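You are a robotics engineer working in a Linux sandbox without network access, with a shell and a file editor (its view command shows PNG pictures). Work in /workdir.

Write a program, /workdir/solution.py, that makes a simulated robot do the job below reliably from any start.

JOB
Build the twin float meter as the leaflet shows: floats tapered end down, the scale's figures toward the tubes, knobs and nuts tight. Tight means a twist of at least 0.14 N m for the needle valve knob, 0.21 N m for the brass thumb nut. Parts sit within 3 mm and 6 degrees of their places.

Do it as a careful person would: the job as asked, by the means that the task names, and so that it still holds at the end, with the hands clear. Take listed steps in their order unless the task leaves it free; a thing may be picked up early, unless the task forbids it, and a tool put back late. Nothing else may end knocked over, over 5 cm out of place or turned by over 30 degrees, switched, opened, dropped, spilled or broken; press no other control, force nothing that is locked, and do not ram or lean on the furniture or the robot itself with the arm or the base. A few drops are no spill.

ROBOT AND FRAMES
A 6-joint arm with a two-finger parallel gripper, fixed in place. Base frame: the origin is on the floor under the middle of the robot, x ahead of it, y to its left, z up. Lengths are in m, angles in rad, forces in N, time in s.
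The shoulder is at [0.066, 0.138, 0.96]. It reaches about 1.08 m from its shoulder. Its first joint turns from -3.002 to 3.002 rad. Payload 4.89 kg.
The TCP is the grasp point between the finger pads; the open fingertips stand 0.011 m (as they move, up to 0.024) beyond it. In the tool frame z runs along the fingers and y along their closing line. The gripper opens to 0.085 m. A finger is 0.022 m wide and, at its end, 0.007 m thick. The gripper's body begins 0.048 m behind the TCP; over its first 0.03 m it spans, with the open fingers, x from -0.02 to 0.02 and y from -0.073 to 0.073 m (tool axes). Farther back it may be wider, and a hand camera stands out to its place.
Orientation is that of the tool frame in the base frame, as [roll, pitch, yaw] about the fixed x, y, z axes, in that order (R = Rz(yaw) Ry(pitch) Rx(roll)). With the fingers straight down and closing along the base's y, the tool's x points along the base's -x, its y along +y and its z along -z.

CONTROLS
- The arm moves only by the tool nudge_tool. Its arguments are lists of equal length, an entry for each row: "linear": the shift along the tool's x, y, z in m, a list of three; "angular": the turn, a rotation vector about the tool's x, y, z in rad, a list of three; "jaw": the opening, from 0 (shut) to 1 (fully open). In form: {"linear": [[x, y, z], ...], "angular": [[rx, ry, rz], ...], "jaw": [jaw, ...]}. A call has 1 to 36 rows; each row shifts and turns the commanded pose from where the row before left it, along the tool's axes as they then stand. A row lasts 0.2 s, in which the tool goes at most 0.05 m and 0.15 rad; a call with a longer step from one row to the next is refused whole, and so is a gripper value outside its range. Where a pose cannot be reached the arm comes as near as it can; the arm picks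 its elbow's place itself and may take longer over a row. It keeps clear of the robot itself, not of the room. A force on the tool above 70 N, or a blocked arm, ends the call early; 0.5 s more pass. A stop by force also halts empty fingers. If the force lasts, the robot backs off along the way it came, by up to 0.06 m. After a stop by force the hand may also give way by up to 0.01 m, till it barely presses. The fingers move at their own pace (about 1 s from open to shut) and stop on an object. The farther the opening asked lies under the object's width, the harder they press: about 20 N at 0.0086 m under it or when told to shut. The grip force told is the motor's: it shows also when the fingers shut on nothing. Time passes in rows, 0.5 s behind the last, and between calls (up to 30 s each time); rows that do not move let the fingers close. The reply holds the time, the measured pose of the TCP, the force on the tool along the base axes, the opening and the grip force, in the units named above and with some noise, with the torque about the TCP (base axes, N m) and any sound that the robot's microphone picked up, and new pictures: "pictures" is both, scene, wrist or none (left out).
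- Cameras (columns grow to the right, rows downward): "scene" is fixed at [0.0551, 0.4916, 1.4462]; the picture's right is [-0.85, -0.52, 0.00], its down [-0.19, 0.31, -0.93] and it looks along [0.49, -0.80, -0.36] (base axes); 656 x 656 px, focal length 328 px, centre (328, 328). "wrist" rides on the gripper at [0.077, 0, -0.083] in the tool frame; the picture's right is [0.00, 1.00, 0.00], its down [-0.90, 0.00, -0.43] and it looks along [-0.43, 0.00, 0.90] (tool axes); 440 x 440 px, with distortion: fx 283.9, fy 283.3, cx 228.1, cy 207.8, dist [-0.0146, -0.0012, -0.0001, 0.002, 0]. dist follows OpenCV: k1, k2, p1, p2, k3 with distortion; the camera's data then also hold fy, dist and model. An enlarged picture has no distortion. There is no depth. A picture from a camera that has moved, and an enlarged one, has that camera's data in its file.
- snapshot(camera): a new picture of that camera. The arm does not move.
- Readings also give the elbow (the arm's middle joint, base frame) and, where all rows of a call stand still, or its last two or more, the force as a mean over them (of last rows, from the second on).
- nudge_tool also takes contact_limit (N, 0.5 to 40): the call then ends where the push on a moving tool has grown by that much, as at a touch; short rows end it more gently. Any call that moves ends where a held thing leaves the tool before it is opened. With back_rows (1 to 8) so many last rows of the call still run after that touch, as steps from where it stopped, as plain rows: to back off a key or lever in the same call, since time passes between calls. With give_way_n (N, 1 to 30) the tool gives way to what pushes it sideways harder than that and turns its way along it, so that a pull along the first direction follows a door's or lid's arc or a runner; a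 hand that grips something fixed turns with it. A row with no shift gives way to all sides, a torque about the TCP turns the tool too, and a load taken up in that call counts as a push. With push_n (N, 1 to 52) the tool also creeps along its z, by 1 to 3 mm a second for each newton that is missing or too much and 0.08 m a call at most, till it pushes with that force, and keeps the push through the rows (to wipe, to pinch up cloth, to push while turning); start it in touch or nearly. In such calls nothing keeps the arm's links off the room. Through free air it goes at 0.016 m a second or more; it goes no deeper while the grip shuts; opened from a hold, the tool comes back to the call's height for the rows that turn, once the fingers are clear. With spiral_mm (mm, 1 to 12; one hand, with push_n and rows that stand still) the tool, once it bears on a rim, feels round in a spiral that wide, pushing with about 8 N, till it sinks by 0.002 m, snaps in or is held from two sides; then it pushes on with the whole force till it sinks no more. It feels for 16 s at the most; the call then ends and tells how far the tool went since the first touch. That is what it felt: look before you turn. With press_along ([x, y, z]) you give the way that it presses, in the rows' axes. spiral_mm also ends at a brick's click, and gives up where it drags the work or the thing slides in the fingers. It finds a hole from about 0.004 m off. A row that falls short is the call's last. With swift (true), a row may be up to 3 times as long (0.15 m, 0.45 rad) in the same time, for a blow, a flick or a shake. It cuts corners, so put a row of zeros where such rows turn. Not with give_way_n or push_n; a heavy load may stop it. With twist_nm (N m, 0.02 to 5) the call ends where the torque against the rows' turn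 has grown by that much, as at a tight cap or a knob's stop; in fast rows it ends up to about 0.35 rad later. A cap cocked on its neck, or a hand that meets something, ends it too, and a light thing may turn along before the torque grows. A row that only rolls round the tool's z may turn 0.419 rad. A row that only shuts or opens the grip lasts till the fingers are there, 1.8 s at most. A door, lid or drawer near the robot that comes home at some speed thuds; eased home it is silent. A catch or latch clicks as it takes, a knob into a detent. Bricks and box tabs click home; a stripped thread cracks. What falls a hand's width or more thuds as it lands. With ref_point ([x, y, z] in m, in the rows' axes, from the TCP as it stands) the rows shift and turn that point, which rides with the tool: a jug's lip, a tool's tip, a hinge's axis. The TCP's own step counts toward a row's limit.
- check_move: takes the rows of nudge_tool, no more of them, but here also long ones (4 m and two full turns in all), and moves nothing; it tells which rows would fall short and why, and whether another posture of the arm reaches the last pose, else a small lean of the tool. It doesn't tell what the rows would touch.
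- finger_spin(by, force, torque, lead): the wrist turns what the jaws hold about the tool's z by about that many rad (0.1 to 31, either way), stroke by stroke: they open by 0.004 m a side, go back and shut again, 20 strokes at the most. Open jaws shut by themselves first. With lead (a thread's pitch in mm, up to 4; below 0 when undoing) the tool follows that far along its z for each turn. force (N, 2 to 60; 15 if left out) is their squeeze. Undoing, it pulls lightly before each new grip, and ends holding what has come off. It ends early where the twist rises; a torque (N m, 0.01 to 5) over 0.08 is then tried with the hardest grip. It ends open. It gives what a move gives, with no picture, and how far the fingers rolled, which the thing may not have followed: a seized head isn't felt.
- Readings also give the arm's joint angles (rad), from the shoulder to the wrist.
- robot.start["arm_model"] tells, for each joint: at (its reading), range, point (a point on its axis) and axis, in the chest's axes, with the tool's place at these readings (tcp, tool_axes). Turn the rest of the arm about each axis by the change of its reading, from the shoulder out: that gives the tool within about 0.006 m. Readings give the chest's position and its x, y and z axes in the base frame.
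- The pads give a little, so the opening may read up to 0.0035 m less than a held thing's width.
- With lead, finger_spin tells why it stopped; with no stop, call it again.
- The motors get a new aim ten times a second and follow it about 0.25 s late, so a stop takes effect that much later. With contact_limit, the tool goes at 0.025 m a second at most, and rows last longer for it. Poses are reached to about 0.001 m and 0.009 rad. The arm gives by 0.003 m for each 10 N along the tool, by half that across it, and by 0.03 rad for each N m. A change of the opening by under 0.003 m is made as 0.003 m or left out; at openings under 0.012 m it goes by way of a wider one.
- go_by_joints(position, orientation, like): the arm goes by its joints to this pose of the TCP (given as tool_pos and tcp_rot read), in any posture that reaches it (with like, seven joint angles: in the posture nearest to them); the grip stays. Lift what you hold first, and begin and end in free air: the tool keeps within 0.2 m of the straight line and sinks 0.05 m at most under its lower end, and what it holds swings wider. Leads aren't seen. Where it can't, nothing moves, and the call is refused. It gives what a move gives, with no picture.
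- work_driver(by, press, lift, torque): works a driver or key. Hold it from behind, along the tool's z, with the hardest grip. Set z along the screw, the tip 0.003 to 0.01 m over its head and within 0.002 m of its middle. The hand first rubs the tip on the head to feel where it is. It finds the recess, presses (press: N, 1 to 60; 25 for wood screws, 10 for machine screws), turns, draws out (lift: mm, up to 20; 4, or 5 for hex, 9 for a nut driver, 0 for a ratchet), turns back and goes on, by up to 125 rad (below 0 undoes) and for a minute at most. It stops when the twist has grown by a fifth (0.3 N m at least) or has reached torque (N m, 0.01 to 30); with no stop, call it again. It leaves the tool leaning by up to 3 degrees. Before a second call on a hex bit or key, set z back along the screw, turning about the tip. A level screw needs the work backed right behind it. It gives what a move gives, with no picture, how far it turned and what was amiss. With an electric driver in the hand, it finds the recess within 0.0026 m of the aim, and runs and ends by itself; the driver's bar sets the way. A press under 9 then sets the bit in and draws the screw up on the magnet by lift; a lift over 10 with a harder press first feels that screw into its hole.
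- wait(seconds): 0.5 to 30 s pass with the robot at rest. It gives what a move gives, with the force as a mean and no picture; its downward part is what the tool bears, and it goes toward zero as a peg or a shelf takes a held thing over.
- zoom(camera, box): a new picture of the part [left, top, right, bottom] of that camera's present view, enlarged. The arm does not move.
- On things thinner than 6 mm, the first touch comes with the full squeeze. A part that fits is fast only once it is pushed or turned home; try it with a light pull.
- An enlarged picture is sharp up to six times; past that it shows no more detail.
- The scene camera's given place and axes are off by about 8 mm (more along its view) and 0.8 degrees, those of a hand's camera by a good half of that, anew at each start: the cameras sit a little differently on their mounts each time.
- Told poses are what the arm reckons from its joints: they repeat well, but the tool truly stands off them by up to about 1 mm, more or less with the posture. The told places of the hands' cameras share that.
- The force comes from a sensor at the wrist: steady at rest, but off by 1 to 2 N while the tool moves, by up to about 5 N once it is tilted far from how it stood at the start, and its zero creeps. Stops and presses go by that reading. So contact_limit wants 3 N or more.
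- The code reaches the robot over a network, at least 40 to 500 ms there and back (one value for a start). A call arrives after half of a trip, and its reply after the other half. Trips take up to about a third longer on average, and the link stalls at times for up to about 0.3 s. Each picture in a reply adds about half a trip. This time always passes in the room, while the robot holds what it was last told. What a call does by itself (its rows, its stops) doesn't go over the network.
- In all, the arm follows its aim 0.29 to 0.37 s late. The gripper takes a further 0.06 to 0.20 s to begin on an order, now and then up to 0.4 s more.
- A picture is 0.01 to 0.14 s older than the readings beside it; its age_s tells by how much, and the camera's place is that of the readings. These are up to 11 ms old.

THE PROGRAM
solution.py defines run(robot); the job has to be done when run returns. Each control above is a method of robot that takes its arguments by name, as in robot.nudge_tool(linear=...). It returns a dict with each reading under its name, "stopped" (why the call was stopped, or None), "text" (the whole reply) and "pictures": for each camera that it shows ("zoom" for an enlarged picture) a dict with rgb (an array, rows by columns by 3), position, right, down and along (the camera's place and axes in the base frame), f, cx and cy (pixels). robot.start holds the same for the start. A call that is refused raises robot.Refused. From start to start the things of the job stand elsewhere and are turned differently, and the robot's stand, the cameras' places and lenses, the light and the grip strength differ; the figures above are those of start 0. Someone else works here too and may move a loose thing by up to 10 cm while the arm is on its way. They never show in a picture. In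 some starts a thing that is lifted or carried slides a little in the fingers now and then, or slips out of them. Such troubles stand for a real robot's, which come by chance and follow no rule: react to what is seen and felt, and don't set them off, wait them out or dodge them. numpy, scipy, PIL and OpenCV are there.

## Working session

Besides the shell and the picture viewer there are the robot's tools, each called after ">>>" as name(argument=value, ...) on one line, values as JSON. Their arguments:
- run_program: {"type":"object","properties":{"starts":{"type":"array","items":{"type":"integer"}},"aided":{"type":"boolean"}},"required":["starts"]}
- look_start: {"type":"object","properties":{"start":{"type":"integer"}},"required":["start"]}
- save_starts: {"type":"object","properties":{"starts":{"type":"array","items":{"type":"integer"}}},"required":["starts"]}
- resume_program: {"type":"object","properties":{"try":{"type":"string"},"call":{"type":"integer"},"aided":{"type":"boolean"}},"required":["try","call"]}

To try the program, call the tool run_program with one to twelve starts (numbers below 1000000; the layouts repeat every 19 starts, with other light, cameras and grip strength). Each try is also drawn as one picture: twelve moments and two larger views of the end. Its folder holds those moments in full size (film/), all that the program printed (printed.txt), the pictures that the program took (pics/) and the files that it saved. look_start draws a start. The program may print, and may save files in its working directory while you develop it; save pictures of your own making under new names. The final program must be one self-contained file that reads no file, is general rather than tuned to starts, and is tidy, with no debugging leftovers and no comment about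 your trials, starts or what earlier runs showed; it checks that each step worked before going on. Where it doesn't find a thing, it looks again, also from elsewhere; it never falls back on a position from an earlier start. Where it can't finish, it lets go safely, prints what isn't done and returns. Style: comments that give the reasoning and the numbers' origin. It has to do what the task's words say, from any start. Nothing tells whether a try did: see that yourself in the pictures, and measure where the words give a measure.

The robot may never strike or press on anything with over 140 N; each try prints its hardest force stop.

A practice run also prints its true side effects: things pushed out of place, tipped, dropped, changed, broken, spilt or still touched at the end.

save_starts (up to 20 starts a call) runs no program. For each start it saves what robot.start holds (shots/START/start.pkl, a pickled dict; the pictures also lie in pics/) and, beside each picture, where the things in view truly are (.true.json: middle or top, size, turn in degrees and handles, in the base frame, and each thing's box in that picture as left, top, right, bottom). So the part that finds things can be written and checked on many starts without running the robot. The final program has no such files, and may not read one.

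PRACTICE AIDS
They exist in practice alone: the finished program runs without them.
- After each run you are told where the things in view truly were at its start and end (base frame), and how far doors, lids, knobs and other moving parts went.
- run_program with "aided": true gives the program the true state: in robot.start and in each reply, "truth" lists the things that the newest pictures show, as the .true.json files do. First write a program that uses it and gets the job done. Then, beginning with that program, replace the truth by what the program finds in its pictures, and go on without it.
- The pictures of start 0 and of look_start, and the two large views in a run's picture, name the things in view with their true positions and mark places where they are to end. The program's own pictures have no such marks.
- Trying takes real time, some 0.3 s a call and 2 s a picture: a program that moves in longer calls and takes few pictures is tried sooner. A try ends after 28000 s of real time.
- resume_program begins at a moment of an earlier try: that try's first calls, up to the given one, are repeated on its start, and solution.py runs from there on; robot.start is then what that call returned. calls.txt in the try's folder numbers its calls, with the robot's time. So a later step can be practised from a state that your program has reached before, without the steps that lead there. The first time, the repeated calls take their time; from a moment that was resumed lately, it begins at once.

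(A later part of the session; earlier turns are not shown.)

```bash
cd /workdir; cat dev/p85_hands.py dev/p60_grips.py
```

```text
# ------------------------------------------------------------------ handling

TOUCH = 4.0  # N: a light touch that is still well above the sensor's noise in motion
HOVER = 10 * MM

# Where to try again (mm) when a part meets the rim. Round holes have about 1.3 mm of play and
# chamfer; a slot has 0.3 mm and no chamfer, but only the way across it matters at first.
ROUND_TRIES = [np.zeros(3)] + [1.8 * MM * heading(np.radians(a)) for a in (0, 180, 60, 240, 120, 300)]
SLOT_TRIES = [y * MM * EY for y in (0, 0.45, -0.45, 0, 0.9, -0.9, 0.2, -0.2, 1.35, -1.35, 0.7, -0.7, 1.8, -1.8, 2.3, -2.3)]


class Hands:
    """Takes parts up and puts them into seats, by sight and then by feel."""

    def __init__(self, world, finder):
        self.world, self.arm, self.finder, self.eyes = world, world.arm, finder, finder.eyes

    def holds(self, part):
        # The pads give, so the opening reads up to 3.5 mm under the width.
        return -3.5 * MM < self.arm.gap - part.kind.width < 2 * MM

    def check_hold(self):
        if not self.holds(self.world.held):
            raise Trouble("it slipped out of the fingers")

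    def stopovers(self, part):
        """Where a part may be put down to be taken anew: upright if possible, else lying, else as it is."""
        kind, spot = part.kind, self.finder.free_spot(part)
        holders = [holder for holder in self.world.holders if kind.plate and kind in holder.kinds
                   and all(other.distance(holder.pose((0, 0, 0.05))) > 3 * MM for other in self.world.standing(part))]
        seats = [Seat([kind], holder.local @ level_pose((0, 0, 0), yaw), holder.carrier, holder.depth / MM)
                 for holder in holders for yaw in (0, np.pi)]
        level = turn(self.finder.bench.yaw * EZ)
        ways = [] if kind.plate else [level]
        if kind.turned:
            ways += [level @ turn(yaw * EZ) @ turn(np.pi / 2 * EX) for yaw in np.radians((90, 270, 0, 180))]
        if kind.plate:
            face_up = turn(-np.sign(-part.pose.R[2, 1] or 1) * np.pi / 2 * EX)
            ways += [level @ turn(yaw * EZ) @ face_up for yaw in np.radians((90, 270, 0, 180))]
        else:
            ways.append(part.pose.R)
        poses = [rest(self.world, kind, Pose(spot - R @ kind.shape.middle, R)) for R in ways]
        return seats + [Seat([kind], pose) for pose in poses]

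    def advance(self, part, seat):
        """Takes a part to its seat or, if no good grip suits both ends, a stage nearer. True if it is in."""
        stopovers = self.stopovers(part)
        useful = list(itertools.takewhile(
            lambda s: np.linalg.norm(s.pose.p - part.pose.p) > 0.03 or angle(s.pose.axis, part.pose.axis) > 0.4, stopovers))
        # A move that costs 6 has a weak grip and passes within a millimetre or two of several things.
        for goal, limit in [(seat, 6)] + [(stopover, np.inf) for stopover in useful] + [(seat, np.inf)]:
            move = plan_move(self.world, part, goal.pose, limit)
            if move.take is not None:
                break
        else:
            raise NoWay("there is no room to take it")
        say("plan", "seat" if goal is seat else stopovers.index(goal), round(move.cost, 2), "grip", mm(move.grip.tool.p), round(np.degrees(angle(move.grip.tool.axis, -EZ))), "slant", round(np.degrees(angle(move.take.pose.axis, -EZ))))  #D
        self.pick(part, move)
        for goal in [goal] + stopovers:
            with contextlib.suppress(NoWay):
                self.deliver(goal)
                return goal is seat
        raise Trouble("there is no room to put it down")

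    def reach_down(self, goal):
        """Lowers the open fingers round a part. The force reading wavers while the tool moves, so
        only a second stop at the same height counts as a touch."""
        arm = self.arm
        arm.follow([goal.shifted(STANDOFF * EZ)], rest=0)
        for _ in range(4):
            before = arm.pose.p[2]
            if arm.line(goal, 0.005, contact_limit=TOUCH + 1):
                return
            say("reach stop", mm(arm.pose.p - goal.p), arm.force.round(1))  #D
            if before - arm.pose.p[2] < 0.7 * MM:
                break
        if arm.pose.p[2] - goal.p[2] > 2 * MM:
            raise Trouble("the fingers met something on the way down")
        arm.rise(MM)

    def pick(self, part, move):
        world, arm, kind = self.world, self.arm, part.kind
        part.pose = move.start
        world.travel(move.take.pose.shifted(STANDOFF * EZ), move.take.gap)
        view = self.eyes.zoom(part.middle, kind.shape.size + 0.025)
        seen = Finding(Evidence([view], world.standing(part)), [view], kind, part.pose,
                       (0, 0, 1e3, 1e4, 1e4, 1e4 * kind.turned), 4)
        say("hover", show(seen, self.finder.bench), mm(seen.middle - part.middle))  #D
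        keep("hover", world, views=[view], part=part.name, pose=part.pose)  #D
        if seen.quality < 0.6 * SURE[kind.paint] or np.linalg.norm(seen.middle - part.middle) > 5 * MM:
            raise Trouble("it isn't where it was seen")
        take, part.pose = seen.pose @ part.pose.inverse() @ move.take.pose, seen.pose
        world.failed.append(take)
        self.reach_down(take)
        arm.set_gap(0)
        say("shut", mm(arm.gap), arm.reply["grip_force"], arm.force)  #D
        if not self.holds(part):
            shut = arm.gap
            arm.set_gap(max(move.take.gap, shut + 4 * MM))
            raise Trouble(f"the fingers shut to {shut / MM:.0f} mm")
        # The pads have pushed the part to their middle and set it square between them.
        tool = part.pose.inverse() @ arm.pose
        closing = unit(tool.R[:, 1] * [1, 1, 0]) if kind.turned else np.round(tool.R[:, 1])
        tool = tool.turned(swing(tool.R[:, 1], closing), tool.p)
        world.held, world.in_hand = part, tool.shifted(-closing * (closing @ tool.p)).inverse()
        arm.rise(STANDOFF)
        self.check_hold()
        world.failed.clear()
        if not kind.plate:
            self.look_in_hand()

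    def look_in_hand(self):
        """Corrects the held part's pose in the fingers. False if it has slid noticeably."""
        world, part, tool = self.world, self.world.held, self.arm.pose
        self.check_hold()
        shape, was = part.shape, tool @ world.in_hand
        view = self.eyes.zoom(was(shape.middle), shape.size + 0.012)
        others = [(thing.shape, thing.pose) for thing in world.standing() if thing.distance(was(shape.middle)) < 0.1]

        def refit(sinking, lean=None):
            pose = was.shifted(-sinking * EZ)
            if lean is None:
                return Fit([view], shape, pose, (2, 2, 1.5, 1, 1, 0.8, 0.6), (1, 0.2, 8, 60, 40, 20), others, axes=tool.R)
            return Fit([view], shape, pose.turned(lean * tool.R[:, 1], tool.p), (4, 3, 2, 2, 1.5, 1, 1, 0.8, 0.6),
                       (0, 0.2, 0, 20, 0, 10), others, 6, tool.R)

        # One picture tells little of depth and tilt, so the simplest account gets a lead:
        # it sits as gripped, or it has sunk straight down, or it has also swung between the pads.
        fit, slide = refit(0), min(np.ptp(part.kind.band), 25 * MM)
        sinkings = np.arange(0, slide, 2 * MM) if fit.support < WELL_SEEN else [0]
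        leans = np.arange(-0.3, 0.31, 0.06) if shape.size > 0.1 else (0, -0.12, 0.12, -0.3, 0.3)
        accounts = ([(0.14, fit)] + [(0.1, refit(sinking)) for sinking in sinkings[1:]]
                    + [(0, refit(sinking, lean)) for sinking in sinkings[::3] for lean in leans])
        _, best = max(accounts, key=lambda a: a[0] + a[1].support * min(a[1].points / max(0.8 * fit.points, 1), 1)
                      - 0.003 * np.linalg.norm(a[1].pose.p - was.p) / MM)
        say("inhand", round(fit.support, 2), fit.points, round(best.support, 2), best is fit, mm(tool.local(best.pose.p) - world.in_hand.p), np.degrees(turn_vector(best.pose.R @ was.R.T) @ tool.R).round(1), "gap", mm(self.arm.gap))  #D
        keep("inhand", world, views=[view], part=part.name, pose=was, fit=best.pose)  #D
        part.pose, world.in_hand = best.pose, tool.inverse() @ best.pose
        return apart(part.kind, best.pose, was) < 2.5 * MM

    def deliver(self, seat):
        """Brings the held part into a seat, and lets go only once it is in."""
        world, arm, part = self.world, self.arm, self.world.held
        slotted = part.kind.plate and seat.depth > 0
        keeps_face = np.array([True, False]) if part.kind.plate else True
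        for _ in range(5):
            stance = best_stance(world, Grip(part.kind, world.in_hand.inverse()), seat.pose, world.obstacles(), keeps_face)
            if stance.pose is None:
                raise NoWay("there is no room for the hand")
            hover = stance.pose.shifted((seat.depth + HOVER) * EZ)
            # Before the lines of a slot a plate's edges are easily mistaken, so it is looked at elsewhere.
            world.travel(self.over_bench(hover) if slotted else hover)
            if not self.look_in_hand():
                continue
            if slotted:
                world.travel(hover)
            if seat.carrier is world.base:
                before, seen = seat.pose, self.finder.check_base()
                if not seen:
                    self.finder.find_base()
                if np.linalg.norm(seat.pose.p - before.p) > 3 * MM:
                    continue
                if not seen:
                    world.travel(hover)
            home = self.homing(seat.pose)
            if self.slot_in(home, seat) if slotted else self.feel_in(home, seat.depth, ROUND_TRIES):
                if part.kind in THREADS and seat.carrier is world.base:
                    self.start_thread(seat.pose.p)
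                part.pose = arm.pose @ world.in_hand
                arm.set_gap(stance.gap)
                world.held = None
                arm.rise(STANDOFF)
                return
        raise Trouble("it doesn't go into its place")

    def over_bench(self, pose):
        """The tool's pose shifted to where the held part hangs low over the bare bench, if there is room."""
        world = self.world
        shift = self.finder.free_spot(world.held) - (pose @ world.in_hand).p
        poses = (pose.shifted(shift + height * EZ) for height in np.arange(0.025, 0.2, 0.025))
        return next((p for p in poses if world.clearance(p, world.moving_balls(), world.obstacles()) > 10 * MM), pose)

    def homing(self, goal):
        """The tool's pose, nearest to its present one, at which the held part is at a goal."""
        now = self.arm.aim @ self.world.in_hand
        if self.world.held.kind.turned:
            R = turn(swing(now.axis, goal.axis)) @ now.R
        else:
            R = max(goal.R, goal.R @ turn(np.pi * EZ), key=lambda R: np.trace(R @ now.R.T))
        return Pose(goal.p, R) @ self.world.in_hand.inverse()

    def lower(self, height, force=TOUCH):
        """Lowers the held part till it rests, or the TCP is at a height. After each stop the arm
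        starts anew from where it is, so it follows a chamfer."""
        arm = self.arm
        for _ in range(8):
            before = arm.pose.p[2]
            free = arm.line(arm.aim.shifted((height - arm.aim.p[2]) * EZ), 0.002, contact_limit=force)
            say("  lower", free, mm(arm.pose.p[2] - height), arm.force.round(1), arm.torque.round(2), mm(arm.pose.p - arm.aim.p))  #D
            self.check_hold()
            if free or before - arm.pose.p[2] < 0.7 * MM:
                return

    def feel_in(self, home, depth, tries, beyond=3 * MM):
        """Lowers the part at places round the tool's pose `home`, till it sinks below the rim."""
        arm = self.arm
        for offset in tries:
            if arm.line(home.shifted(offset + (depth + 4 * MM) * EZ), 0.01, rest=1, contact_limit=2 * TOUCH):
                self.lower(home.p[2] - beyond)
            if arm.pose.p[2] - home.p[2] > depth + 2.5 * MM:
                # It touches above the rim, so it has slid in the fingers.
                say("touch above the rim", mm(arm.pose.p[2] - home.p[2]))  #D
                arm.rise(HOVER)
                break
            if 3 * MM < arm.pose.p[2] - home.p[2] < depth - 8 * MM:
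                # It is in, but binds on a long way down, as the head does on the rods.
                self.lower(home.p[2] - beyond, 2 * TOUCH)
            say("feel", mm(offset), "above", mm(self.arm.pose.p[2] - home.p[2]), "off", mm((self.arm.pose @ self.world.in_hand).p - (home @ self.world.in_hand).p))  #D
            if arm.pose.p[2] - home.p[2] < max(depth / 2, depth - 8 * MM, 3 * MM):
                return True
            arm.rise(home.p[2] + depth + 4 * MM - arm.aim.p[2])
        return False

    def slot_in(self, home, seat):
        """Feeds a plate in by one corner, draws that to the slot's end, and rights the plate about it.

        So only the way across the slot has to be found; its walls then turn the plate square.
        """
        arm, slot, dip, inset = self.arm, seat.pose, 6 * MM, 3 * MM
        along, lift = slot.R[:, 0], seat.depth - dip
        corner = slot((40 * MM, 0, lift))
        tip = 0.11 * slot.R[:, 1]  # this keeps the other corner 2.8 mm above the rim
        tipped = home.shifted(lift * EZ).turned(tip, corner).shifted(-inset * along)
        if not self.feel_in(tipped, dip, [slot.R @ offset for offset in SLOT_TRIES], beyond=0):
            return False
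        arm.line(arm.aim.shifted(2.5 * inset * along), 0.001, contact_limit=TOUCH - 1)
        corner = (arm.aim @ tipped.inverse())(corner - inset * along)
        say("slot end", bool(arm.stopped), mm(slot.local(corner)), arm.force.round(1))  #D
        start = arm.aim
        arm.follow([start.turned(-t * tip, corner) for t in np.arange(1, 9) / 8], contact_limit=2 * TOUCH)
        say("righted", bool(arm.stopped), arm.force.round(1), arm.torque.round(2), mm(slot.local((arm.pose @ self.world.in_hand).p)))  #D
        self.lower(home.p[2] - 3 * MM)
        say("slot above", mm(arm.pose.p[2] - home.p[2]))  #D
        if arm.pose.p[2] - home.p[2] < seat.depth / 2:
            return True
        arm.rise(seat.depth)
        return False

    def start_thread(self, centre):
        """A first bit of a turn makes the thread catch, so that the part can't topple when it is let go."""
        world, arm = self.world, self.arm
        balls, obstacles = swept_balls(round(world.held.kind.width / MM) + 11, round(arm.gap / MM)), world.obstacles()
        poses = (arm.aim.turned(-a * EZ, centre) for a in np.arange(0.08, 0.5, 0.08))
        arm.follow(list(itertools.takewhile(lambda pose: world.clearance(pose, balls, obstacles) > 2 * MM, poses)))
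        world.held.turning = 0.0
        say("start thread", arm.force.round(1), arm.torque.round(2))  #D

    def recover(self, part):
        """After a trouble, leaves the hand empty and clear. Gives the place where the part was last seen."""
        world, arm = self.world, self.arm
        if world.held is part and self.holds(part):
            arm.rise(STANDOFF)
            for stopover in self.stopovers(part):
                if world.held is part and self.holds(part):
                    with contextlib.suppress(Trouble):
                        self.deliver(stopover)
        if world.held is part:
            part.pose = arm.pose @ world.in_hand
            if self.holds(part):
                self.lower(world.bench_height)
                arm.set_gap(arm.gap + 6 * MM)
            world.held = None
        arm.rise(STANDOFF)
        return np.r_[part.middle[:2], min(part.middle[2], world.floor(part.middle) + part.shape.size / 3)]


# --------------------------------------------------------------------- grips

class Grip:
    """How the tool sits on a part (`tool`, in the part's frame), but for its azimuth round the axis."""

    def __init__(self, kind, tool):
        self.kind, self.tool = kind, tool
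        self.turns = azimuth_turns(kind)
        # The pads are 22 mm wide and 38 mm long; a margin of 1 mm allows for a miss.
        x, _, z = tool.local(np.outer(np.arange(*kind.band, 0.5 * MM) + 0.25 * MM, EZ)).T
        depth = fingertip(kind.width) - z
        on_pad = (np.abs(x) < 10 * MM) & (depth > 0) & (depth < 36 * MM)
        self.bearing = 0.5 * MM * on_pad.sum()
        self.cost = np.inf
        if on_pad.any():
            # A good grip bears on a good length of the part, well within the pads' edges.
            ample = min(0.75 * np.ptp(kind.band), max(0.28 * kind.band[1], 10 * MM))
            inside = np.minimum(11 * MM - np.abs(x), depth)[on_pad].max()
            self.cost = (3 * max(1 - self.bearing / ample, 0) ** 2 + 3 * max(1 - inside / (7 * MM), 0) ** 2
                         + 0.4 * (x[on_pad].mean() / (8 * MM)) ** 2 + 0.1 * angle(tool.axis, -EZ))

    def clear_of_palm(self):
        balls = gripper_balls(round(self.kind.width / MM))
        body = balls[balls[:, 3] > MM]
        return (self.kind.shape.solids[0].distance(self.tool(body[:, :3])) > body[:, 3]).all()

    def spread(self, balls, part_pose):
        """Where balls that ride with the tool are, for each azimuth."""
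        centres = self.tool(balls[:, :3]) @ (part_pose.R @ self.turns).transpose(0, 2, 1) + part_pose.p
        return np.dstack([centres, np.tile(balls[:, 3], (len(self.turns), 1))])

    def slants(self, part_pose):
        """How far the tool leans off the vertical, for each azimuth."""
        return np.arccos(np.clip(-(self.turns @ self.tool.axis) @ part_pose.R[2], -1, 1))


@functools.lru_cache(None)
def azimuth_turns(kind):
    return np.array([turn((azimuth - kind.azimuths[0]) * EZ) for azimuth in kind.azimuths])


@functools.lru_cache(None)
def grips_of(kind):
    """All grips that bear on 4 mm of the part or more. The fingers close square to its axis, and
    lean about that closing line; a spot near the part's top lies some depth behind their tips."""
    spot = max(kind.band.mean(), kind.band[1] - 14 * MM) * EZ
    grips = []
    for lean in np.radians(np.arange(-170, 181, 10)):
        R = turn(kind.azimuths[0] * EZ) @ np.diag([1, -1, -1]) @ turn(lean * EY)
        for depth, aside in itertools.product((-2, -0.5, 1, 2.5, 4, 5.5, 7, 9, 13), (0, -4, 4, -7, 7)):
            grips.append(Grip(kind, Pose(spot - R @ [aside * MM, 0, fingertip(kind.width) - depth * MM], R)))
    return [grip for grip in grips if grip.bearing >= 4 * MM]


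@functools.lru_cache(None)
def swept_balls(open_mm, shut_mm):
    """The open hand, and its pads where they end up: they reach farther as they close."""
    shut = gripper_balls(shut_mm)
    return np.r_[gripper_balls(open_mm), shut[shut[:, 3] == 0][::3]]


class Stance:
    """The tool at a part, with the opening that the fingers have while they are off it."""

    def __init__(self, cost=np.inf, pose=None, gap=None):
        self.cost, self.pose, self.gap = cost, pose, gap


STANDOFF = 40 * MM
STEEPEST = 1.75  # the tool leans at most a little beyond the level


def best_stance(world, grip, part_pose, obstacles, allowed=True, limit=np.inf):
    """The cheapest way to have a grip on a part at a pose, if one costs less than the limit."""
    best, linkage = Stance(limit), world.arm.linkage
    width, slants = round(grip.kind.width / MM), grip.slants(part_pose)
    for room, price in ((11, 0.0), (6, 0.5)):
        gap = min(width + room, 85)
        balls = swept_balls(gap, width)
        fixed = np.where(allowed & (slants < STEEPEST), price + 2 * slants ** 2, np.inf)
        if fixed.min() >= best.cost:
            break
        # A few of the balls give a bound that rules out most azimuths quickly.
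        bounds = fixed + obstacles.crowding(grip.spread(balls[::11], part_pose))
        for k in np.argsort(bounds):
            if bounds[k] >= best.cost:
                break
            pose = part_pose @ Pose(R=grip.turns[k]) @ grip.tool
            posture = linkage.solve(pose)
            if posture is None or linkage.solve(pose.shifted(STANDOFF * EZ)) is None:
                continue
            # With the last joint near its middle, the camera is on the robot's side.
            strain = 0.06 * posture[0][5] ** 2 + 1.5 * sum(
                np.linalg.norm(pose.p - other.p) < 0.02 and np.trace(pose.R.T @ other.R) > 2.8 for other in world.failed)
            if bounds[k] + strain < best.cost:
                cost = fixed[k] + strain + obstacles.crowding(np.r_[placed(balls, pose), posture[1]])
                if cost < best.cost:
                    best = Stance(cost, pose, gap * MM)
    return best if best.pose is not None else Stance()


class Move:
    """A way to take a part from where it is to a goal: the stance for taking it, and the cost of it all."""

    def __init__(self, cost=np.inf, start=None, take=None, grip=None):
        self.cost, self.start, self.take, self.grip = cost, start, take, grip


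def plan_move(world, part, goal, limit=np.inf):
    """The cheapest move of a part to a pose, if one costs less than the limit."""
    kind, obstacles, best = part.kind, world.obstacles(part), Move()
    tips = np.array([(x, s * (kind.width / 2 + y), fingertip(kind.width), 0)
                     for x in (-11 * MM, 0, 11 * MM) for y in (0, 10 * MM) for s in (-1, 1)])
    starts = [part.pose] + [part.pose.turned(np.pi * part.pose.R[:, 0], part.middle)] * kind.mirrored
    # A plate keeps its face to the front: then the hand's azimuth is the same at both ends.
    choices = np.eye(2, dtype=bool) if kind.plate else [True]
    for start in sorted(starts, key=lambda pose: angle(pose.axis, goal.axis)):
        grips = [g for g in grips_of(kind) if max(g.slants(start).min(), g.slants(goal).min()) < STEEPEST
                 and g.cost + 2 * g.slants(start).min() ** 2 + 2 * g.slants(goal).min() ** 2 < limit]
        if not grips:
            continue
        # The fingertips alone tell what each grip costs at the least, so few have to be tried in full.
        taking, leaving = ((2 * np.array([g.slants(pose) for g in grips]) ** 2
                            + obstacles.crowding(np.array([g.spread(tips, pose) for g in grips]))).min(1)
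                           for pose in (start, goal))
        bounds = taking + leaving + [g.cost for g in grips]
        for k in np.argsort(bounds):
            grip = grips[k]
            if bounds[k] >= limit:
                break
            for allowed in choices if grip.clear_of_palm else ():
                take = best_stance(world, grip, start, obstacles, allowed, limit - grip.cost - leaving[k])
                if take.pose is not None:
                    leave = best_stance(world, grip, goal, obstacles, allowed, limit - grip.cost - take.cost)
                    if leave.pose is not None:
                        best = Move(grip.cost + take.cost + leave.cost, start, take, grip)
                        limit = 0.9 * best.cost - 0.05
    return best
```

```bash
cd /workdir; cat dev/p40_arm.py dev/p50_world.py
```

```text
# ------------------------------------------------------------------- the arm

FULL_GAP = 85 * MM
STILL = np.zeros(3)


def fingertip(gap):
    """How far the fingertips stand beyond the TCP: the fingers swing on links of 57.5 mm."""
    return float(np.sqrt(57.5 ** 2 - (gap / MM / 2 - 5.5) ** 2) - 33) * MM


def shell(outline, half_width, spacing):
    """Points all over a slab whose (y, z) outline is given; it reaches half_width(z) to each side."""
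    outline = np.array(outline, np.float32)
    rim = np.concatenate([np.linspace(a, b, int(np.linalg.norm(b - a) / spacing) + 1, endpoint=False)
                          for a, b in zip(outline, np.roll(outline, -1, 0))])
    low, high = outline.min(0), outline.max(0)
    face = [(y, z) for y in np.arange(low[0], high[0], spacing) for z in np.arange(low[1], high[1], spacing)
            if cv2.pointPolygonTest(outline, (float(y), float(z)), True) > spacing / 2]
    points = [(s * half_width(z), y, z) for y, z in face for s in (-1, 1)]
    for y, z in rim:
        points += [(x, y, z) for x in np.linspace(-half_width(z), half_width(z), int(2 * half_width(z) / spacing) + 2)]
    return np.array(points)


@functools.lru_cache(None)
def gripper_balls(gap_mm):
    """The hand's surface as small balls (x, y, z, radius) in the tool frame, at an opening.

    The sizes come from the task's figures and from pictures of the hand. Where the balls lie
    far apart, or the sizes are less sure, their radius makes up for it.
    """
    face, tip = gap_mm / 2, fingertip(gap_mm * MM) / MM
    knuckle = np.interp(gap_mm, (0, 40, 85), (63, 69, 72)), np.interp(gap_mm, (0, 40, 85), (-66, -77, -90))
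    finger = [
        (shell([(face, tip), (face + 7, tip), (face + 7, tip - 38), (face, tip - 38)], lambda z: 11, 2.5), 0.0),
        (shell([(face + 7, tip - 7), (face + 13, tip - 7), (face + 28, tip - 40), (face + 7, tip - 40)],
               lambda z: 7.5, 3.5), 0.5),
        (shell([(face, tip - 40), (face + 28, tip - 40), (face + 35, tip - 53), knuckle, (45, -104), (0, -104), (0, -48)],
               lambda z: np.interp(z, (-70, -40, -30), (19.5, 18, 13.5)), 6), 1.5)]
    pieces = [(points * [1, s, 1], radius) for points, radius in finger for s in (-1, 1)]
    pieces.append((np.concatenate([circle(0, 0, z, 35, 28).points / MM for z in range(-180, -90, 10)]), 4.0))
    for near, far, low, high, half in ((66, 96, -119, -88, 20), (35, 66, -119, -92, 14), (-55, -32, -123, -87, 16)):
        block = shell([(near, low), (far, low), (far, high), (near, high)], lambda z, half=half: half, 6)
        pieces.append((block[:, [1, 0, 2]], 2.0))
    return np.concatenate([np.c_[points, np.full(len(points), radius)] for points, radius in pieces]) * MM


class Linkage:
    """The arm's joints: after the first, three parallel axes, then an offset wrist."""
    STRETCH = 0.25  # the least bend of the elbow that is used: a straight arm can't follow a line
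    RESERVE = 0.08  # of each joint's range
    FOLD = 2.5  # of the fifth joint: from 2.6 rad on the camera may meet the forearm
    # How far the first joint can turn, by the shoulder's angle, before the forearm meets the pedestal's mast.
    MAST = (-0.1, 0.2, 0.5, 0.8), (-1.8, -1.86, -1.86, -1.92)

    def __init__(self, start):
        model = start["arm_model"]
        point, axis = np.array(model["point"]), np.array(model["axis"])
        self.root = start["chest position"] + point[0]
        self.upper, self.fore = (np.linalg.norm(np.cross(point[b] - point[a], axis[1])) for a, b in ((1, 3), (3, 4)))
        self.side = (point[5] - point[0]) @ axis[1]
        self.offset = abs((point[6] - point[5]) @ axis[5])
        self.hand = (model["tcp"] - point[5]) @ axis[6]
        self.low, self.high = np.delete(model["range"], 2, 0).T + [[self.RESERVE], [-self.RESERVE]]
        self.low[2], self.high[4] = self.STRETCH, self.FOLD

    def wrist(self, position, z):
        """The wrist's middle, the first joint's angle, the parallel axes and the wrist's offset."""
        middle = position - self.hand * z
        out = middle - self.root
        azimuth = np.arctan2(out[1], out[0]) - np.arcsin(min(self.side / np.hypot(*out[:2]), 1))
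        across = heading(azimuth + np.pi / 2)
        return middle, azimuth, across, unit(np.cross(z, across))

    def roll(self, pose):
        ahead = self.wrist(pose.p, pose.axis)[3]
        return float(np.arctan2(ahead @ pose.R[:, 1], -ahead @ pose.R[:, 0]))

    def rolled(self, position, z, roll):
        x = turn(z * roll) @ -self.wrist(position, z)[3]
        return Pose(position, np.c_[x, np.cross(z, x), z])

    def solve(self, pose):
        """The joint angles for a pose and balls round the forearm and wrist, or None out of reach."""
        middle, azimuth, across, ahead = self.wrist(pose.p, pose.axis)
        corner, forward = middle - self.offset * ahead, heading(azimuth)
        far, high = (corner - self.root) @ forward, corner[2] - self.root[2]
        bend = (far ** 2 + high ** 2 - self.upper ** 2 - self.fore ** 2) / (2 * self.upper * self.fore)
        elbow = np.arccos(np.clip(bend, -1, 1))
        shoulder = np.arctan2(far, high) - np.arctan2(self.fore * np.sin(elbow), self.upper + self.fore * np.cos(elbow))
        angles = np.array([azimuth, shoulder, elbow, shoulder + elbow + np.arctan2(ahead[2], ahead @ forward),
                           angle(pose.axis, across), self.roll(pose)])
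        if (angles < self.low).any() or (angles > self.high).any() or azimuth < np.interp(shoulder, *self.MAST):
            return None
        joint = self.root + self.upper * (np.sin(shoulder) * forward + np.cos(shoulder) * EZ)
        chain = [joint, corner - self.side * across, corner, middle - 0.02 * pose.axis, middle + 0.06 * pose.axis]
        centres = np.concatenate([np.linspace(a, b, 6) for a, b in zip(chain, chain[1:])])
        return angles, np.c_[centres, np.full(len(centres), 0.052)]

    def way(self, a, b, stride, swerve):
        """Poses after a up to b, on a straight line; the last joint keeps within its range."""
        tilt, rolls = swing(a.axis, b.axis), (self.roll(a), self.roll(b))
        count = int(max(np.linalg.norm(b.p - a.p) / stride,
                        (np.linalg.norm(tilt) + abs(rolls[1] - rolls[0])) / swerve)) + 1
        return [self.rolled(a.p + t * (b.p - a.p), turn(t * tilt) @ a.axis, rolls[0] + t * (rolls[1] - rolls[0]))
                for t in np.arange(1, count + 1) / count]


class Arm:
    """Moves the tool, and keeps the latest readings.

    Rows count from the commanded pose, which isn't told; `aim` keeps track of it. Each move ends
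    about 0.25 mm off it, so to plan from the measured pose would double that error.
    """
    ROWS = 36

    def __init__(self, robot):
        self.robot, self.linkage = robot, Linkage(robot.start)
        self.note(robot.start)
        self.aim, self.opening = self.pose, self.gap

    def note(self, reply):
        self.pose = Pose(reply["tool_pos"], Rotation.from_euler("xyz", reply["tcp_rot"]).as_matrix())
        self.force, self.torque = np.array(reply["wrist_force"]), np.array(reply["ft_torque"])
        self.gap, self.stopped = reply["finger_gap"], reply["stopped"]
        self.reply = reply  #D

    def send(self, rows, **options):
        """Runs rows of (shift, spin, opening), given in the tool's axes. False if it was stopped."""
        for first in range(0, len(rows), self.ROWS):
            shifts, spins, openings = (np.array(column, float) for column in zip(*rows[first:first + self.ROWS]))
            self.note(self.robot.nudge_tool(linear=shifts.tolist(), angular=spins.tolist(),
                                            jaw=np.clip(openings / FULL_GAP, 0, 1).tolist(), **options))
            self.opening = openings[-1]
            for shift, spin in zip(shifts, spins):
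                self.aim = self.aim @ Pose(shift, turn(spin))
            off = self.pose.p - self.aim.p, turn_vector(self.pose.R @ self.aim.R.T)
            if not self.stopped and (np.linalg.norm(off[0]) > 6 * MM or np.linalg.norm(off[1]) > 0.06):
                self.stopped = "it fell short of its aim"
                say("SHORT", mm(off[0]), off[1].round(2), self.reply["text"][:300])  #D
            if self.stopped:
                self.aim = self.pose
                return False
            if np.linalg.norm(self.force) < 2.5:
                self.aim = Pose(self.aim.p + off[0] / 4, turn(off[1] / 4) @ self.aim.R)
        return True

    def follow(self, poses, rest=2, **options):
        """Runs through the poses, a row each, then stands for some rows. False if it was stopped."""
        rows = []
        for a, b in zip([self.aim] + poses, poses):
            shift, spin = b.p - a.p, turn_vector(a.R.T @ b.R)
            # A row takes 0.05 m and 0.15 rad at most.
            count = int(max(np.linalg.norm(shift) / 0.049, np.linalg.norm(spin) / 0.149)) + 1
            rows += [(shift / count @ a.R @ turn(spin * k / count), spin / count, self.opening) for k in range(count)]
        return self.send(rows + [(STILL, STILL, self.opening)] * rest, **options)

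    def line(self, goal, stride=0.02, **options):
        """A straight, short move, at a stride (m) a row."""
        start, spin = self.aim, turn_vector(goal.R @ self.aim.R.T)
        count = int(max(np.linalg.norm(goal.p - start.p) / stride, np.linalg.norm(spin) / 0.1)) + 1
        return self.follow([Pose(start.p + t * (goal.p - start.p), turn(t * spin) @ start.R)
                            for t in np.arange(1, count + 1) / count], **options)

    def rise(self, by):
        return self.line(self.aim.shifted(by * EZ), 0.01)

    def set_gap(self, gap):
        self.opening = gap
        self.follow([])


# ------------------------------------------------------- what stands where

class Trouble(Exception):
    """A step didn't work; the message says what was seen or felt."""


class NoWay(Trouble):
    """The arm can't get there; nothing has moved."""


class NotSeen(Trouble):
    """A part that was felt to go into its place doesn't show there."""


class Thing:
    def __init__(self, name, shape, pose=None, coats=()):
        self.name, self.shape, self.pose, self.coats = name, shape, pose, coats

    @property
    def middle(self):
        return self.pose(self.shape.middle)

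    def distance(self, points):
        return np.min([solid.distance(self.pose.local(points)) for solid in self.shape.solids], 0)

    def balls(self):
        """Balls that cover the thing, in its own frame."""
        size = self.shape.high - self.shape.low
        counts = np.ceil(size / (8 * MM)).astype(int)
        cells = (np.indices(counts).reshape(3, -1).T + 0.5) / counts
        return np.c_[self.shape.low + cells * size, np.full(len(cells), 4 * MM)]


class Part(Thing):
    def __init__(self, kind, pose=None):
        super().__init__(kind.name, kind.shape, pose, [Coat(None, kind.hull)])
        self.kind = kind
        self.on_base = None  # once it is mounted: its pose in the base's frame
        self.turning = 0.0  # how far it has been screwed in


class Seat:
    """A pose for parts of some kinds, on a carrier or in the room, and how far (mm) below its rim that is."""

    def __init__(self, kinds, local, carrier=None, depth=0):
        self.kinds, self.local, self.carrier, self.depth = kinds, local, carrier, depth * MM

    @property
    def pose(self):
        return self.local if self.carrier is None else self.carrier.pose @ self.local


def at_mm(x, y, z):
    return Pose(np.array([x, y, z]) * MM)


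def placed(balls, pose):
    return np.c_[pose(balls[:, :3]), balls[:, 3]]


class Obstacles:
    """The solids of some things, as they stand now, and the bench's top."""
    FAR = 25 * MM

    def __init__(self, things, bench_height):
        self.bench_height = bench_height
        self.solids = [(solid, thing.pose) for thing in things for solid in thing.shape.solids]
        corners = np.array([pose(box_corners(solid)) for solid, pose in self.solids]).reshape(-1, 8, 3)
        self.low, self.high = corners.min(1) - self.FAR, corners.max(1) + self.FAR

    def gaps(self, balls):
        """The least gap of a set of balls (or of each of several sets) to each solid nearby."""
        x, y, z, radius = np.moveaxis(balls, -1, 0)
        gaps = [(z - radius).min(-1) - self.bench_height]
        low, high = np.array([[c.min(), c.max()] for c in (x, y, z)]).T
        for k in np.flatnonzero(((self.low < high) & (self.high > low)).all(1)):
            (x0, y0, _), (x1, y1, z1) = self.low[k], self.high[k]
            near = (z < z1) & (x > x0) & (x < x1) & (y > y0) & (y < y1)
            if near.any():
                solid, pose = self.solids[k]
                gap = np.full(near.shape, self.FAR)
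                gap[near] = solid.distance(pose.local(balls[near][:, :3])) - radius[near]
                gaps.append(gap.min(-1))
        return np.array(gaps)

    def clearance(self, balls):
        return self.gaps(balls).min(0)

    def tops(self, points):
        """How high the things reach that stand under or over some points."""
        tops = np.full(len(points), self.bench_height)
        for (solid, pose), low, high in zip(self.solids, self.low, self.high):
            inside = solid.distance(pose.local(points * [1, 1, 0] + (low + high) / 2 * EZ)) <= 0
            tops[inside] = np.maximum(tops[inside], high[2] - self.FAR)
        return tops

    def crowding(self, balls):
        """A cost for passing near things: about 1 for each at 1 mm, and no way at all under that."""
        gaps = self.gaps(balls)
        return np.where(gaps.min(0) < 0.8 * MM, np.inf, np.exp((MM - np.maximum(gaps, 0)) / (3 * MM)).sum(0))


class World:
    """All that is known of the bench, and the arm that moves over it."""

    def __init__(self, robot):
        self.robot, self.arm = robot, Arm(robot)
        self.bench_height = BENCH_HEIGHT
        self.base = Thing("meter base", BASE, None, BASE_COATS)
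        self.things, self.parts, self.holders = [], [], []
        self.held, self.in_hand = None, None
        self.attitude = np.eye(3)  # in which the present part was last seen
        self.failed = []  # poses of the tool at which the present part couldn't be taken

    def standing(self, *but):
        return [t for t in [self.base] + self.things + self.parts
                if t.pose is not None and t is not self.held and t not in but]

    def move_base(self, pose):
        self.base.pose = pose
        for part in self.parts:
            if part.on_base is not None:
                part.pose = pose @ part.on_base

    def obstacles(self, *but):
        return Obstacles(self.standing(*but), self.bench_height)

    def floor(self, point):
        """The height of the broad, level surface at or under a point."""
        tops = [thing.pose.p[2] + solid.high[2] for thing in self.standing() if thing.shape.opaque
                for solid in thing.shape.solids if isinstance(solid, Box) and min((solid.high - solid.low)[:2]) > 0.1
                and solid.distance(np.r_[thing.pose.local(point)[:2], solid.high[2]]) <= 0]
        return max([self.bench_height] + [top for top in tops if top < point[2] + 3 * MM])

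    def moving_balls(self):
        balls = gripper_balls(round(self.arm.gap / MM))
        return balls if self.held is None else np.r_[balls, placed(self.held.balls(), self.in_hand)]

    def clearance(self, pose, balls, obstacles):
        """Of the hand and the arm at a pose of the tool; below zero also where it is out of reach."""
        posture = self.arm.linkage.solve(pose)
        return -1.0 if posture is None else obstacles.clearance(np.r_[placed(balls, pose), posture[1]])

    def climb(self, pose, height, balls):
        """Corner poses from a pose up to a height. Near the mast the arm swings away from it. Where the
        reach ends, the hand leans toward the robot about its lowest point, and then is drawn toward it."""
        linkage = self.arm.linkage
        line = [pose.shifted(up * EZ) for up in np.linspace(0, max(height - pose.p[2], 0), 25)]
        straight = next((p for p in line[::-1] if linkage.solve(p) is not None), pose)
        top, inward = line[-1], unit((linkage.root - pose.p) * [1, 1, 0])
        away = max(linkage.MAST[1]) + 0.05 - linkage.wrist(top.p, top.axis)[1]
        if away > 0:
            top = top.turned(away * EZ, linkage.root)
        foot = min(top(balls[::5, :3]), key=lambda point: point[2])
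        for k in range(24):
            if linkage.solve(top) is not None:
                break
            moved = top.turned(0.05 * np.cross(EZ, inward), foot) if k < 6 else top.shifted(0.015 * inward)
            top = linkage.rolled(moved.p, moved.axis, linkage.roll(top))
        return [pose, straight, top]

    def route(self, goal, balls):
        """Corner poses of the lowest clear way to the goal: those up and across, and those down again.

        Nothing on the bench overhangs, so straight up and down are clear wherever their ends are.
        """
        start, way = self.arm.aim, self.arm.linkage.way
        obstacles = self.obstacles()
        for height in np.arange(min(start.p[2], goal.p[2]), max(start.p[2], goal.p[2]) + 0.3, 0.025):
            up, down = self.climb(start, height, balls), self.climb(goal, height, balls)
            legs = [(up[2], down[2], 15 * MM)] + [(a, b, np.clip(self.clearance(a, balls, obstacles) / 2, 0, 15 * MM))
                                                  for _, a, b in (up, down) if a is not b]
            if all(self.clearance(pose, balls, obstacles) > room
                   for a, b, room in legs for pose in way(a, b, 0.02, 0.12) + [a] * (a is up[2])):
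                return up + down[2:], down[::-1]
        raise NoWay("no clear way for the arm")

    def travel(self, goal, gap=None):
        """Goes to a pose by a clear way; on top of it the fingers take on a new opening, if one is given."""
        if self.held is not None:
            # The part may have slid in the fingers, so it comes down slowly and stops at a touch.
            across, down = self.route(goal, self.moving_balls())
            self.pass_through(across)
            self.pass_through(down, contact_limit=8)
        elif gap is None or abs(gap - self.arm.gap) < 1.5 * MM:
            across, down = self.route(goal, self.moving_balls())
            self.pass_through(across + down[1:])
        else:
            across, down = self.route(goal, np.r_[self.moving_balls(), gripper_balls(round(gap / MM))])
            self.pass_through(across)
            self.arm.set_gap(gap)
            self.pass_through(down)

    def pass_through(self, corners, **options):
        poses = []
        for a, b in zip(corners, corners[1:]):
            if np.linalg.norm(b.p - a.p) > 0.1 * MM or not np.allclose(a.R, b.R, atol=1e-3):
                # The arm follows late and cuts corners, so it stands a row at each.
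                poses += self.arm.linkage.way(a, b, 0.04, 0.14) + [b]
        if poses and not self.arm.follow(poses, rest=1, **options):
            raise Trouble(f"the arm was stopped on its way: {self.arm.stopped}")
```

```bash
cd /workdir; cat dev/p80_finder.py dev/p70_eyes.py
```

```text
# --------------------------------------------------------- finding the parts

# Till they are found, the things on the bench are taken to fill these boxes: the tallest loose
# part stands 108 mm high, the base's rods 184 mm and the leaflet, behind them, 270 mm.
UNSEEN_FIXTURES = Thing("fixtures", Shape([Box((-700, 700), (-400, 400), (0, 200)),
                                           Box((-700, 700), (50, 400), (0, 280))], [], opaque=[]))
UNSEEN_PARTS = Thing("loose parts", Shape([Box((-600, 600), (-320, 400), (0, 112))], [], opaque=[]))

# Places (m, in the base's frame) that are looked at from two sides each, and those sides' azimuths.
SURVEYS = ((((-0.33, -0.04), (0, -0.04), (0.33, -0.04)), (0.65, -0.65)),
           (((0.42, -0.12), (0.14, -0.14), (-0.14, -0.14), (-0.42, -0.12), (-0.36, 0.16), (0, 0.06), (0.36, 0.16)),
            (1.2, -1.2)))

# The paints in the order in which they are looked for, the doubtful ones last, and the quality from
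# which a finding is beyond doubt. Right ones reach 1.3 to 1.9, but only about 1 for glass and white.
SURE = {WHITE: 1.0, BLUE: 1.3, GREEN: 1.3, ORANGE: 1.3, YELLOW: 1.3, BRASS: 1.3, RED: 1.25, GLASS: 0.95, BLACK: 1.12}
DOUBT = 0.3  # a finding so far under that still counts if there is no better one
# In the meter other parts hide much of a part, and the tubes shade the white scale, so less is asked.
IN_PLACE = {paint: (0.3 if paint is WHITE else 0.5) * sure for paint, sure in SURE.items()}


class Finder:
    def __init__(self, world):
        self.world, self.eyes = world, Eyes(world)
        self.bench, self.outline = None, None

    @property
    def front(self):
        return self.bench.yaw - np.pi / 2

    def find_fixtures(self):
        """Finds the base, and calibrates the camera on it; then the leaflet, the trays and the parts."""
        world, eyes = self.world, self.eyes
        self.bench = UNSEEN_FIXTURES.pose = find_bench(world.robot.start["pictures"]["scene"])
        world.things = [UNSEEN_FIXTURES]
        for aside in (0, 0.4, -0.4):
            overview = eyes.look(self.bench((0, -0.05, 0)), 2, self.front + aside, 0.25, 0.62)
            fit = spot_base(overview, self.bench, 0.25, 0.5)
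            if fit.support > 0.35:
                break
        else:
            raise Trouble("the meter's base wasn't found")
        self.bench = UNSEEN_PARTS.pose = world.base.pose = level_pose((*fit.pose.p[:2], BENCH_HEIGHT), fit.pose.yaw)
        leaflet = Thing("leaflet", LEAFLET, spot_leaflet(overview, self.bench), LEAFLET_COATS)
        world.things = [UNSEEN_PARTS, leaflet]
        self.calibrate()
        self.bench, leaflet.pose = world.base.pose, spot_leaflet(overview, world.base.pose)

        views = self.survey(*SURVEYS[0])
        self.outline = bench_outline([overview] + views)
        tube_tray, frame_tray = (Thing("tray", fit.shape, fit.pose) for fit in spot_trays(overview, views, self.bench))
        world.things = [leaflet, tube_tray, frame_tray]
        balance(eyes.mount, views, [tube_tray, frame_tray])
        say('balance', eyes.mount.gain.round(2), round(eyes.mount.vividness, 2))  #D
        world.holders = [Seat([kind], at_mm(x, y, TRAY_FLOOR), tube_tray, 12)
                         for kind, (x, y, _) in zip((WIDE_TUBE, NARROW_TUBE), TUBE_HOLDERS)]
        world.holders += [Seat([SCALE, GUARD], at_mm(0, y, TRAY_FLOOR), frame_tray, 16) for y in (SCALE_HOLDER, GUARD_HOLDER)]
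        with self.wary():
            self.sort_out(views)

    def calibrate(self):
        """Looks at the base from far, near and all round: only so do a shift and a turn of the camera differ."""
        world, eyes, fits = self.world, self.eyes, []
        middle = world.base.pose((0, -0.008, 0.04))
        for aside, slant, distance in ((0, 0.25, 0.6), (1.4, 0.54, 0.34), (0, 0.69, 0.34), (-1.4, 0.54, 0.34),
                                       (-0.3, 0.3, 0.3), (0.7, 0.14, 0.34), (-0.7, 0.5, 0.45)):
            fit = spot_base(eyes.look(middle, 0.19, self.front + aside, slant, distance), world.base.pose, 0.04, 0.12)
            say("calib", round(fit.support, 2), mm(fit.pose.p - world.base.pose.p))  #D
            if fit.support > 0.45:
                fits.append(fit)
            if len(fits) == 5:
                break
        if len(fits) < 3:
            raise Trouble("the meter's base wasn't seen well enough")
        world.base.pose = calibrate(eyes.mount, fits)
        say("mount", mm(eyes.mount.error.p), np.degrees(turn_vector(eyes.mount.error.R)).round(2), eyes.mount.gain.round(2))  #D

    @contextlib.contextmanager
    def wary(self):
        """While a part is missing it may stand anywhere, so the hand keeps above all of them."""
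        self.world.things.append(UNSEEN_PARTS)
        try:
            yield
        finally:
            self.world.things.remove(UNSEEN_PARTS)

    def survey(self, places, asides):
        """Four enlarged pictures from each standpoint: the smallest part needs about 2 pixels a mm."""
        views = []
        for k, (x, y) in enumerate(places):
            for aside in asides[::(-1) ** k]:
                try:
                    self.eyes.face(self.bench((x, y, 0)), self.front + aside, 0.55, 0.5)
                except NoWay:
                    continue
                camera = self.eyes.camera_at(self.world.arm.pose)
                views += [self.eyes.zoom(camera((right, down, 0.5)), 0.25) for right in (-0.11, 0.11) for down in (-0.125, 0.085)]
        return views

    def missing(self, paint):
        return [part for part in self.world.parts if part.pose is None and part.kind.paint is paint]

    def sort_out(self, views):
        """Finds the missing parts that some views of the bench hint at."""
        for paint, sure in SURE.items():
            doubtful = []
            for place in self.likely_places(views, paint):
                finding = self.inspect(paint, place)
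                if finding is not None and finding.quality > sure:
                    self.accept(finding)
                elif finding is not None:
                    doubtful.append(finding)
            for finding in sorted(doubtful, key=lambda f: -f.quality):
                if any(part.kind is finding.kind for part in self.missing(paint)) and self.is_new(finding.middle):
                    self.accept(finding)

    def loose_kinds(self, paint):
        return list(dict.fromkeys(p.kind for p in self.world.parts if p.on_base is None and p.kind.paint is paint))

    def is_new(self, place):
        return all(np.linalg.norm(part.middle - place) > 10 * MM for part in self.world.parts if part.pose is not None)

    def likely_places(self, views, paint):
        """Yields places worth a close look, the likeliest first, for as long as a part of the paint is missing."""
        plan, tried = Plan(self.bench((0, 0.05, 0)), 0.6, 3 * MM), []
        on_bench = np.zeros(plan.places.shape[:2], np.uint8)
        cv2.fillConvexPoly(on_bench, np.rint((self.outline - plan.corner) / plan.cell).astype(np.int32), 1)
        # The guard's band may jut out over the edge by half the guard's length.
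        on_bench = cv2.dilate(on_bench, np.ones((35, 35) if paint is BLUE else (5, 5)))
        # A part's middle is about 10 mm up, or 50 mm if it is tall or has fallen on the base.
        for height in (50, 10) if paint in (GLASS, WHITE) else (10, 50):
            if not self.missing(paint):
                return
            evidence, kinds = Evidence(views, self.world.standing()), [part.kind for part in self.missing(paint)]
            places = evidence.spots(paint, plan, BENCH_HEIGHT + height * MM, on_bench, 10 if paint is BLACK else 6)
            if SCALE in kinds:
                # Upright it may show no white, but its red mark, which is then about twice as high as its middle.
                places += [place - height * MM * EZ for place in evidence.spots(RED, plan, BENCH_HEIGHT + 2 * height * MM, on_bench, 3)]
            places += [seat.pose(kind.shape.middle) for seat in self.world.holders for kind in set(kinds) if kind in seat.kinds]
            guesses = [recognise(self.world, evidence, kind, place, False) for place in places for kind in set(kinds)]
            guesses = sorted((g for g in guesses if self.is_credible(g, 0.45)), key=lambda g: -g.quality)
            say("guesses", kinds[0].name, height, [(round(g.quality, 2), self.bench.local(g.middle).round(3).tolist()) for g in guesses[:5]])  #D
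            looks = len(kinds) + 2
            for guess in guesses:
                if looks and self.missing(paint) and self.is_new(guess.middle) and all(
                        np.linalg.norm(guess.middle - place) > 15 * MM for place in tried):
                    looks -= 1
                    tried.append(guess.middle)
                    yield guess.middle

    def inspect(self, paint, place, again=True):
        """The loose part of a paint that close looks at a place show, if any."""
        kinds, views, best = self.loose_kinds(paint), [], None
        span = max(kind.shape.size for kind in kinds) + 0.035
        # Starting on the side where the hand is saves a swing.
        side = np.sign(self.bench.local(self.eyes.camera_at(self.world.arm.pose).p - place + self.bench.p)[0]) or 1
        for aside, slant in ((0.7, 0.55), (-0.7, 0.42), (0, 0.72)):
            try:
                views.append(self.eyes.look(place, span, self.front + side * aside, slant, 0.3))
            except NoWay:
                continue
            if len(views) > 1:
                evidence = Evidence(views, self.world.standing())
                findings = [f for f in (recognise(self.world, evidence, kind, place) for kind in kinds) if f is not None]
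                best = max(findings, key=lambda f: f.quality, default=None)
                say("inspect", len(views), [show(f, self.bench) for f in findings])  #D
                keep("inspect", self.world, views=views, kinds=[k.name for k in kinds], place=place)  #D
                if not self.is_credible(best, SURE[paint] - 2 * DOUBT):
                    break
                if again and np.linalg.norm(best.middle - place) > 20 * MM:
                    # The pictures' edges may have cut it off.
                    return self.inspect(paint, best.middle, False)
                if best.quality > SURE[paint] + 0.1:
                    break
                place = best.middle
        # Colour without edges is only a patch of the same paint.
        return best if self.is_credible(best, SURE[paint] - DOUBT) and best.support > 0.17 else None

    def is_credible(self, finding, quality):
        return finding is not None and finding.quality > quality and cv2.pointPolygonTest(
            self.outline, tuple(finding.middle[:2]), True) > -5 * MM

    def accept(self, finding):
        """Gives the pose to a missing part of its kind; with none missing, someone has moved a known one."""
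        parts = [part for part in self.world.parts if part.kind is finding.kind and part.on_base is None]
        min(parts, key=lambda p: 0 if p.pose is None else np.linalg.norm(p.middle - finding.middle)).pose = finding.pose

    def find(self, part, last_seen=None):
        """Looks for a part where it was last seen, then all over the bench, from ever more sides."""
        with self.wary():
            finding = None if last_seen is None else self.inspect(part.kind.paint, last_seen)
            if finding is not None and finding.quality > SURE[part.kind.paint] - DOUBT / 2:
                self.accept(finding)
            for places, asides in SURVEYS:
                if part.pose is None:
                    self.sort_out(self.survey(places, asides))

    def check_base(self):
        """Corrects the base's pose by a picture from where the hand is. False if that doesn't show it there."""
        world = self.world
        view = self.eyes.zoom(world.base.pose((0, -0.01, 0.04)), 0.2)
        keep("base", world, views=[view])  #D
        others = [(part.shape, part.pose) for part in world.parts if part.on_base is not None or part is world.held]
        # A right fit finds 0.5 to 0.9 of the edges; one that is off along a side still finds up to 0.4.
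        for search, enough in ((3, 0.5), (12, 0.42)):
            fit = Fit([view], BASE, world.base.pose, (search / 2, 2, 1.5, 1, 1, 0.8), LEVEL, others, search)
            say("base", mm(fit.pose.p - world.base.pose.p), round(np.degrees(fit.pose.yaw - world.base.pose.yaw), 2), round(fit.support, 2), fit.points)  #D
            if fit.support > enough:
                world.move_base(fit.pose)
                return True
        return False

    def mounted_pose(self, views, part, poses):
        """The pose near one of some poses in the meter at which the views show a part, if they do."""
        if not views:
            return None
        eye, middle = np.mean([view.camera.p for view in views], 0), poses[0](part.shape.middle)
        known = []
        for thing in self.world.standing(part):
            # Only what is opaque and nearer hides the part's paint.
            hides = isinstance(thing, Part) and thing.kind.coats[0].paint not in (GLASS, PANE) and (
                np.linalg.norm(thing.middle - eye) < np.linalg.norm(middle - eye))
            known.append(Thing(thing.name, thing.shape, thing.pose, thing.coats if hides else ()))
        evidence = Evidence(views, known)
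        if part.kind.plate:
            poses = [pose for upright in poses for pose in leaning(upright)]
        best = max((Finding(evidence, views, part.kind, pose, (5, 5, 0.2, 1e3, 1e3, 1e3), 3) for pose in poses),
                   key=lambda finding: finding.quality)
        say("mounted", len(views), show(best, self.world.base.pose), mm(best.pose.p - poses[0].p))  #D
        return best.pose if best.quality > IN_PLACE[part.kind.paint] else None

    def find_base(self):
        """Looks for the base from high above: someone may have moved it."""
        world = self.world
        for aside in (0, 0.8, -0.8):
            self.eyes.face(world.base.pose.p, self.front + aside, 0.2, 0.46)
            if self.check_base():
                return
            before, fit = world.base.pose, spot_base(self.eyes.zoom(world.base.pose.p, 0.42), world.base.pose, 0.12, 0.8)
            world.move_base(level_pose((*fit.pose.p[:2], BENCH_HEIGHT), fit.pose.yaw))
            if self.check_base():
                return
            world.move_base(before)
        raise Trouble("the meter's base wasn't found again")

    def free_spot(self, part):
        """The roomiest place on the bare bench before the base, where a part can be stood or laid."""
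        places = self.bench([(x, y, 0) for x in np.arange(-0.2, 0.21, 0.02) for y in np.arange(-0.22, -0.11, 0.015)])
        things = self.world.standing(part)
        # Low things such as a tray's rim hinder the hand less than tall ones.
        room = np.min([np.maximum(solid.distance(thing.pose.local(places + 2 * MM * EZ)), 0)
                       * (1.6 if solid.high[2] < 13 * MM else 1) for thing in things for solid in thing.shape.solids], 0)
        edge = np.array([cv2.pointPolygonTest(self.outline, tuple(place[:2]), True) for place in places])
        return places[np.minimum(room, edge).argmax()]


# ------------------------------------------------------------------- looking

class Eyes:
    """Takes the wrist camera to where it sees a thing, and fits the thing to what it shows."""

    def __init__(self, world):
        self.world, self.arm, self.mount = world, world.arm, Mount()
        self.lens = View(world.robot.start["pictures"]["wrist"], self.mount)
        self.seat = self.arm.pose.inverse() @ self.lens.told

    def camera_at(self, pose):
        return pose @ self.seat @ self.mount.error

    def zoom(self, target, span):
        """An enlarged picture, about a span (m) wide at the target, from where the arm stands."""
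        q = self.camera_at(self.arm.pose).local(target)
        side = self.lens.side
        # Beyond six times an enlargement shows no more.
        half = int(np.clip(self.lens.f * span / 2 / q[2], side / 12, side / 2 - 1))
        column, row = np.clip(self.lens.centre + self.lens.f * q[:2] / q[2], half, side - half).astype(int).tolist()
        reply = self.world.robot.zoom(camera="wrist", box=[column - half, row - half, column + half, row + half])
        view = View(reply["pictures"]["zoom"], self.mount)
        view.note_hand(placed(gripper_balls(round(self.arm.gap / MM)), self.arm.pose))
        return view

    def gaze(self, target, azimuth, slant, distance):
        """The tool's pose at which the camera looks at the target from an azimuth, a slant off the vertical."""
        back = np.sin(slant) * heading(azimuth) + np.cos(slant) * EZ
        right = -heading(azimuth + np.pi / 2)
        return Pose(target + distance * back, np.c_[right, np.cross(-back, right), -back]) @ self.seat.inverse()

    def face(self, target, azimuth, slant, distance):
        """Faces a target from the given side, or from the nearest one that the arm can get to and that has a free view."""
        # Open fingers leave the widest view.
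        gap = FULL_GAP if self.world.held is None else None
        balls, obstacles = gripper_balls(round(gap / MM)) if gap else self.world.moving_balls(), self.world.obstacles()
        others = [thing for thing in self.world.standing() if thing.distance(target) > 6 * MM]
        changes = sorted(itertools.product(np.arange(-2.4, 2.5, 0.3), (0, -0.2, 0.2), (0, 0.04, 0.08, -0.06, 0.14, -0.12)),
                         key=lambda c: abs(c[0]) + 2 * abs(c[1]) + 6 * abs(c[2]))
        for aside, flatter, farther in changes:
            pose = self.gaze(target, azimuth + aside, slant + flatter, distance + farther)
            if self.world.clearance(pose, balls, obstacles) > 20 * MM and in_sight(target, self.camera_at(pose).p, others):
                with contextlib.suppress(NoWay):
                    return self.world.travel(pose, gap)
        raise NoWay("no place to look from")

    def look(self, target, span, azimuth, slant, distance):
        self.face(target, azimuth, slant, distance)
        return self.zoom(target, span)
```

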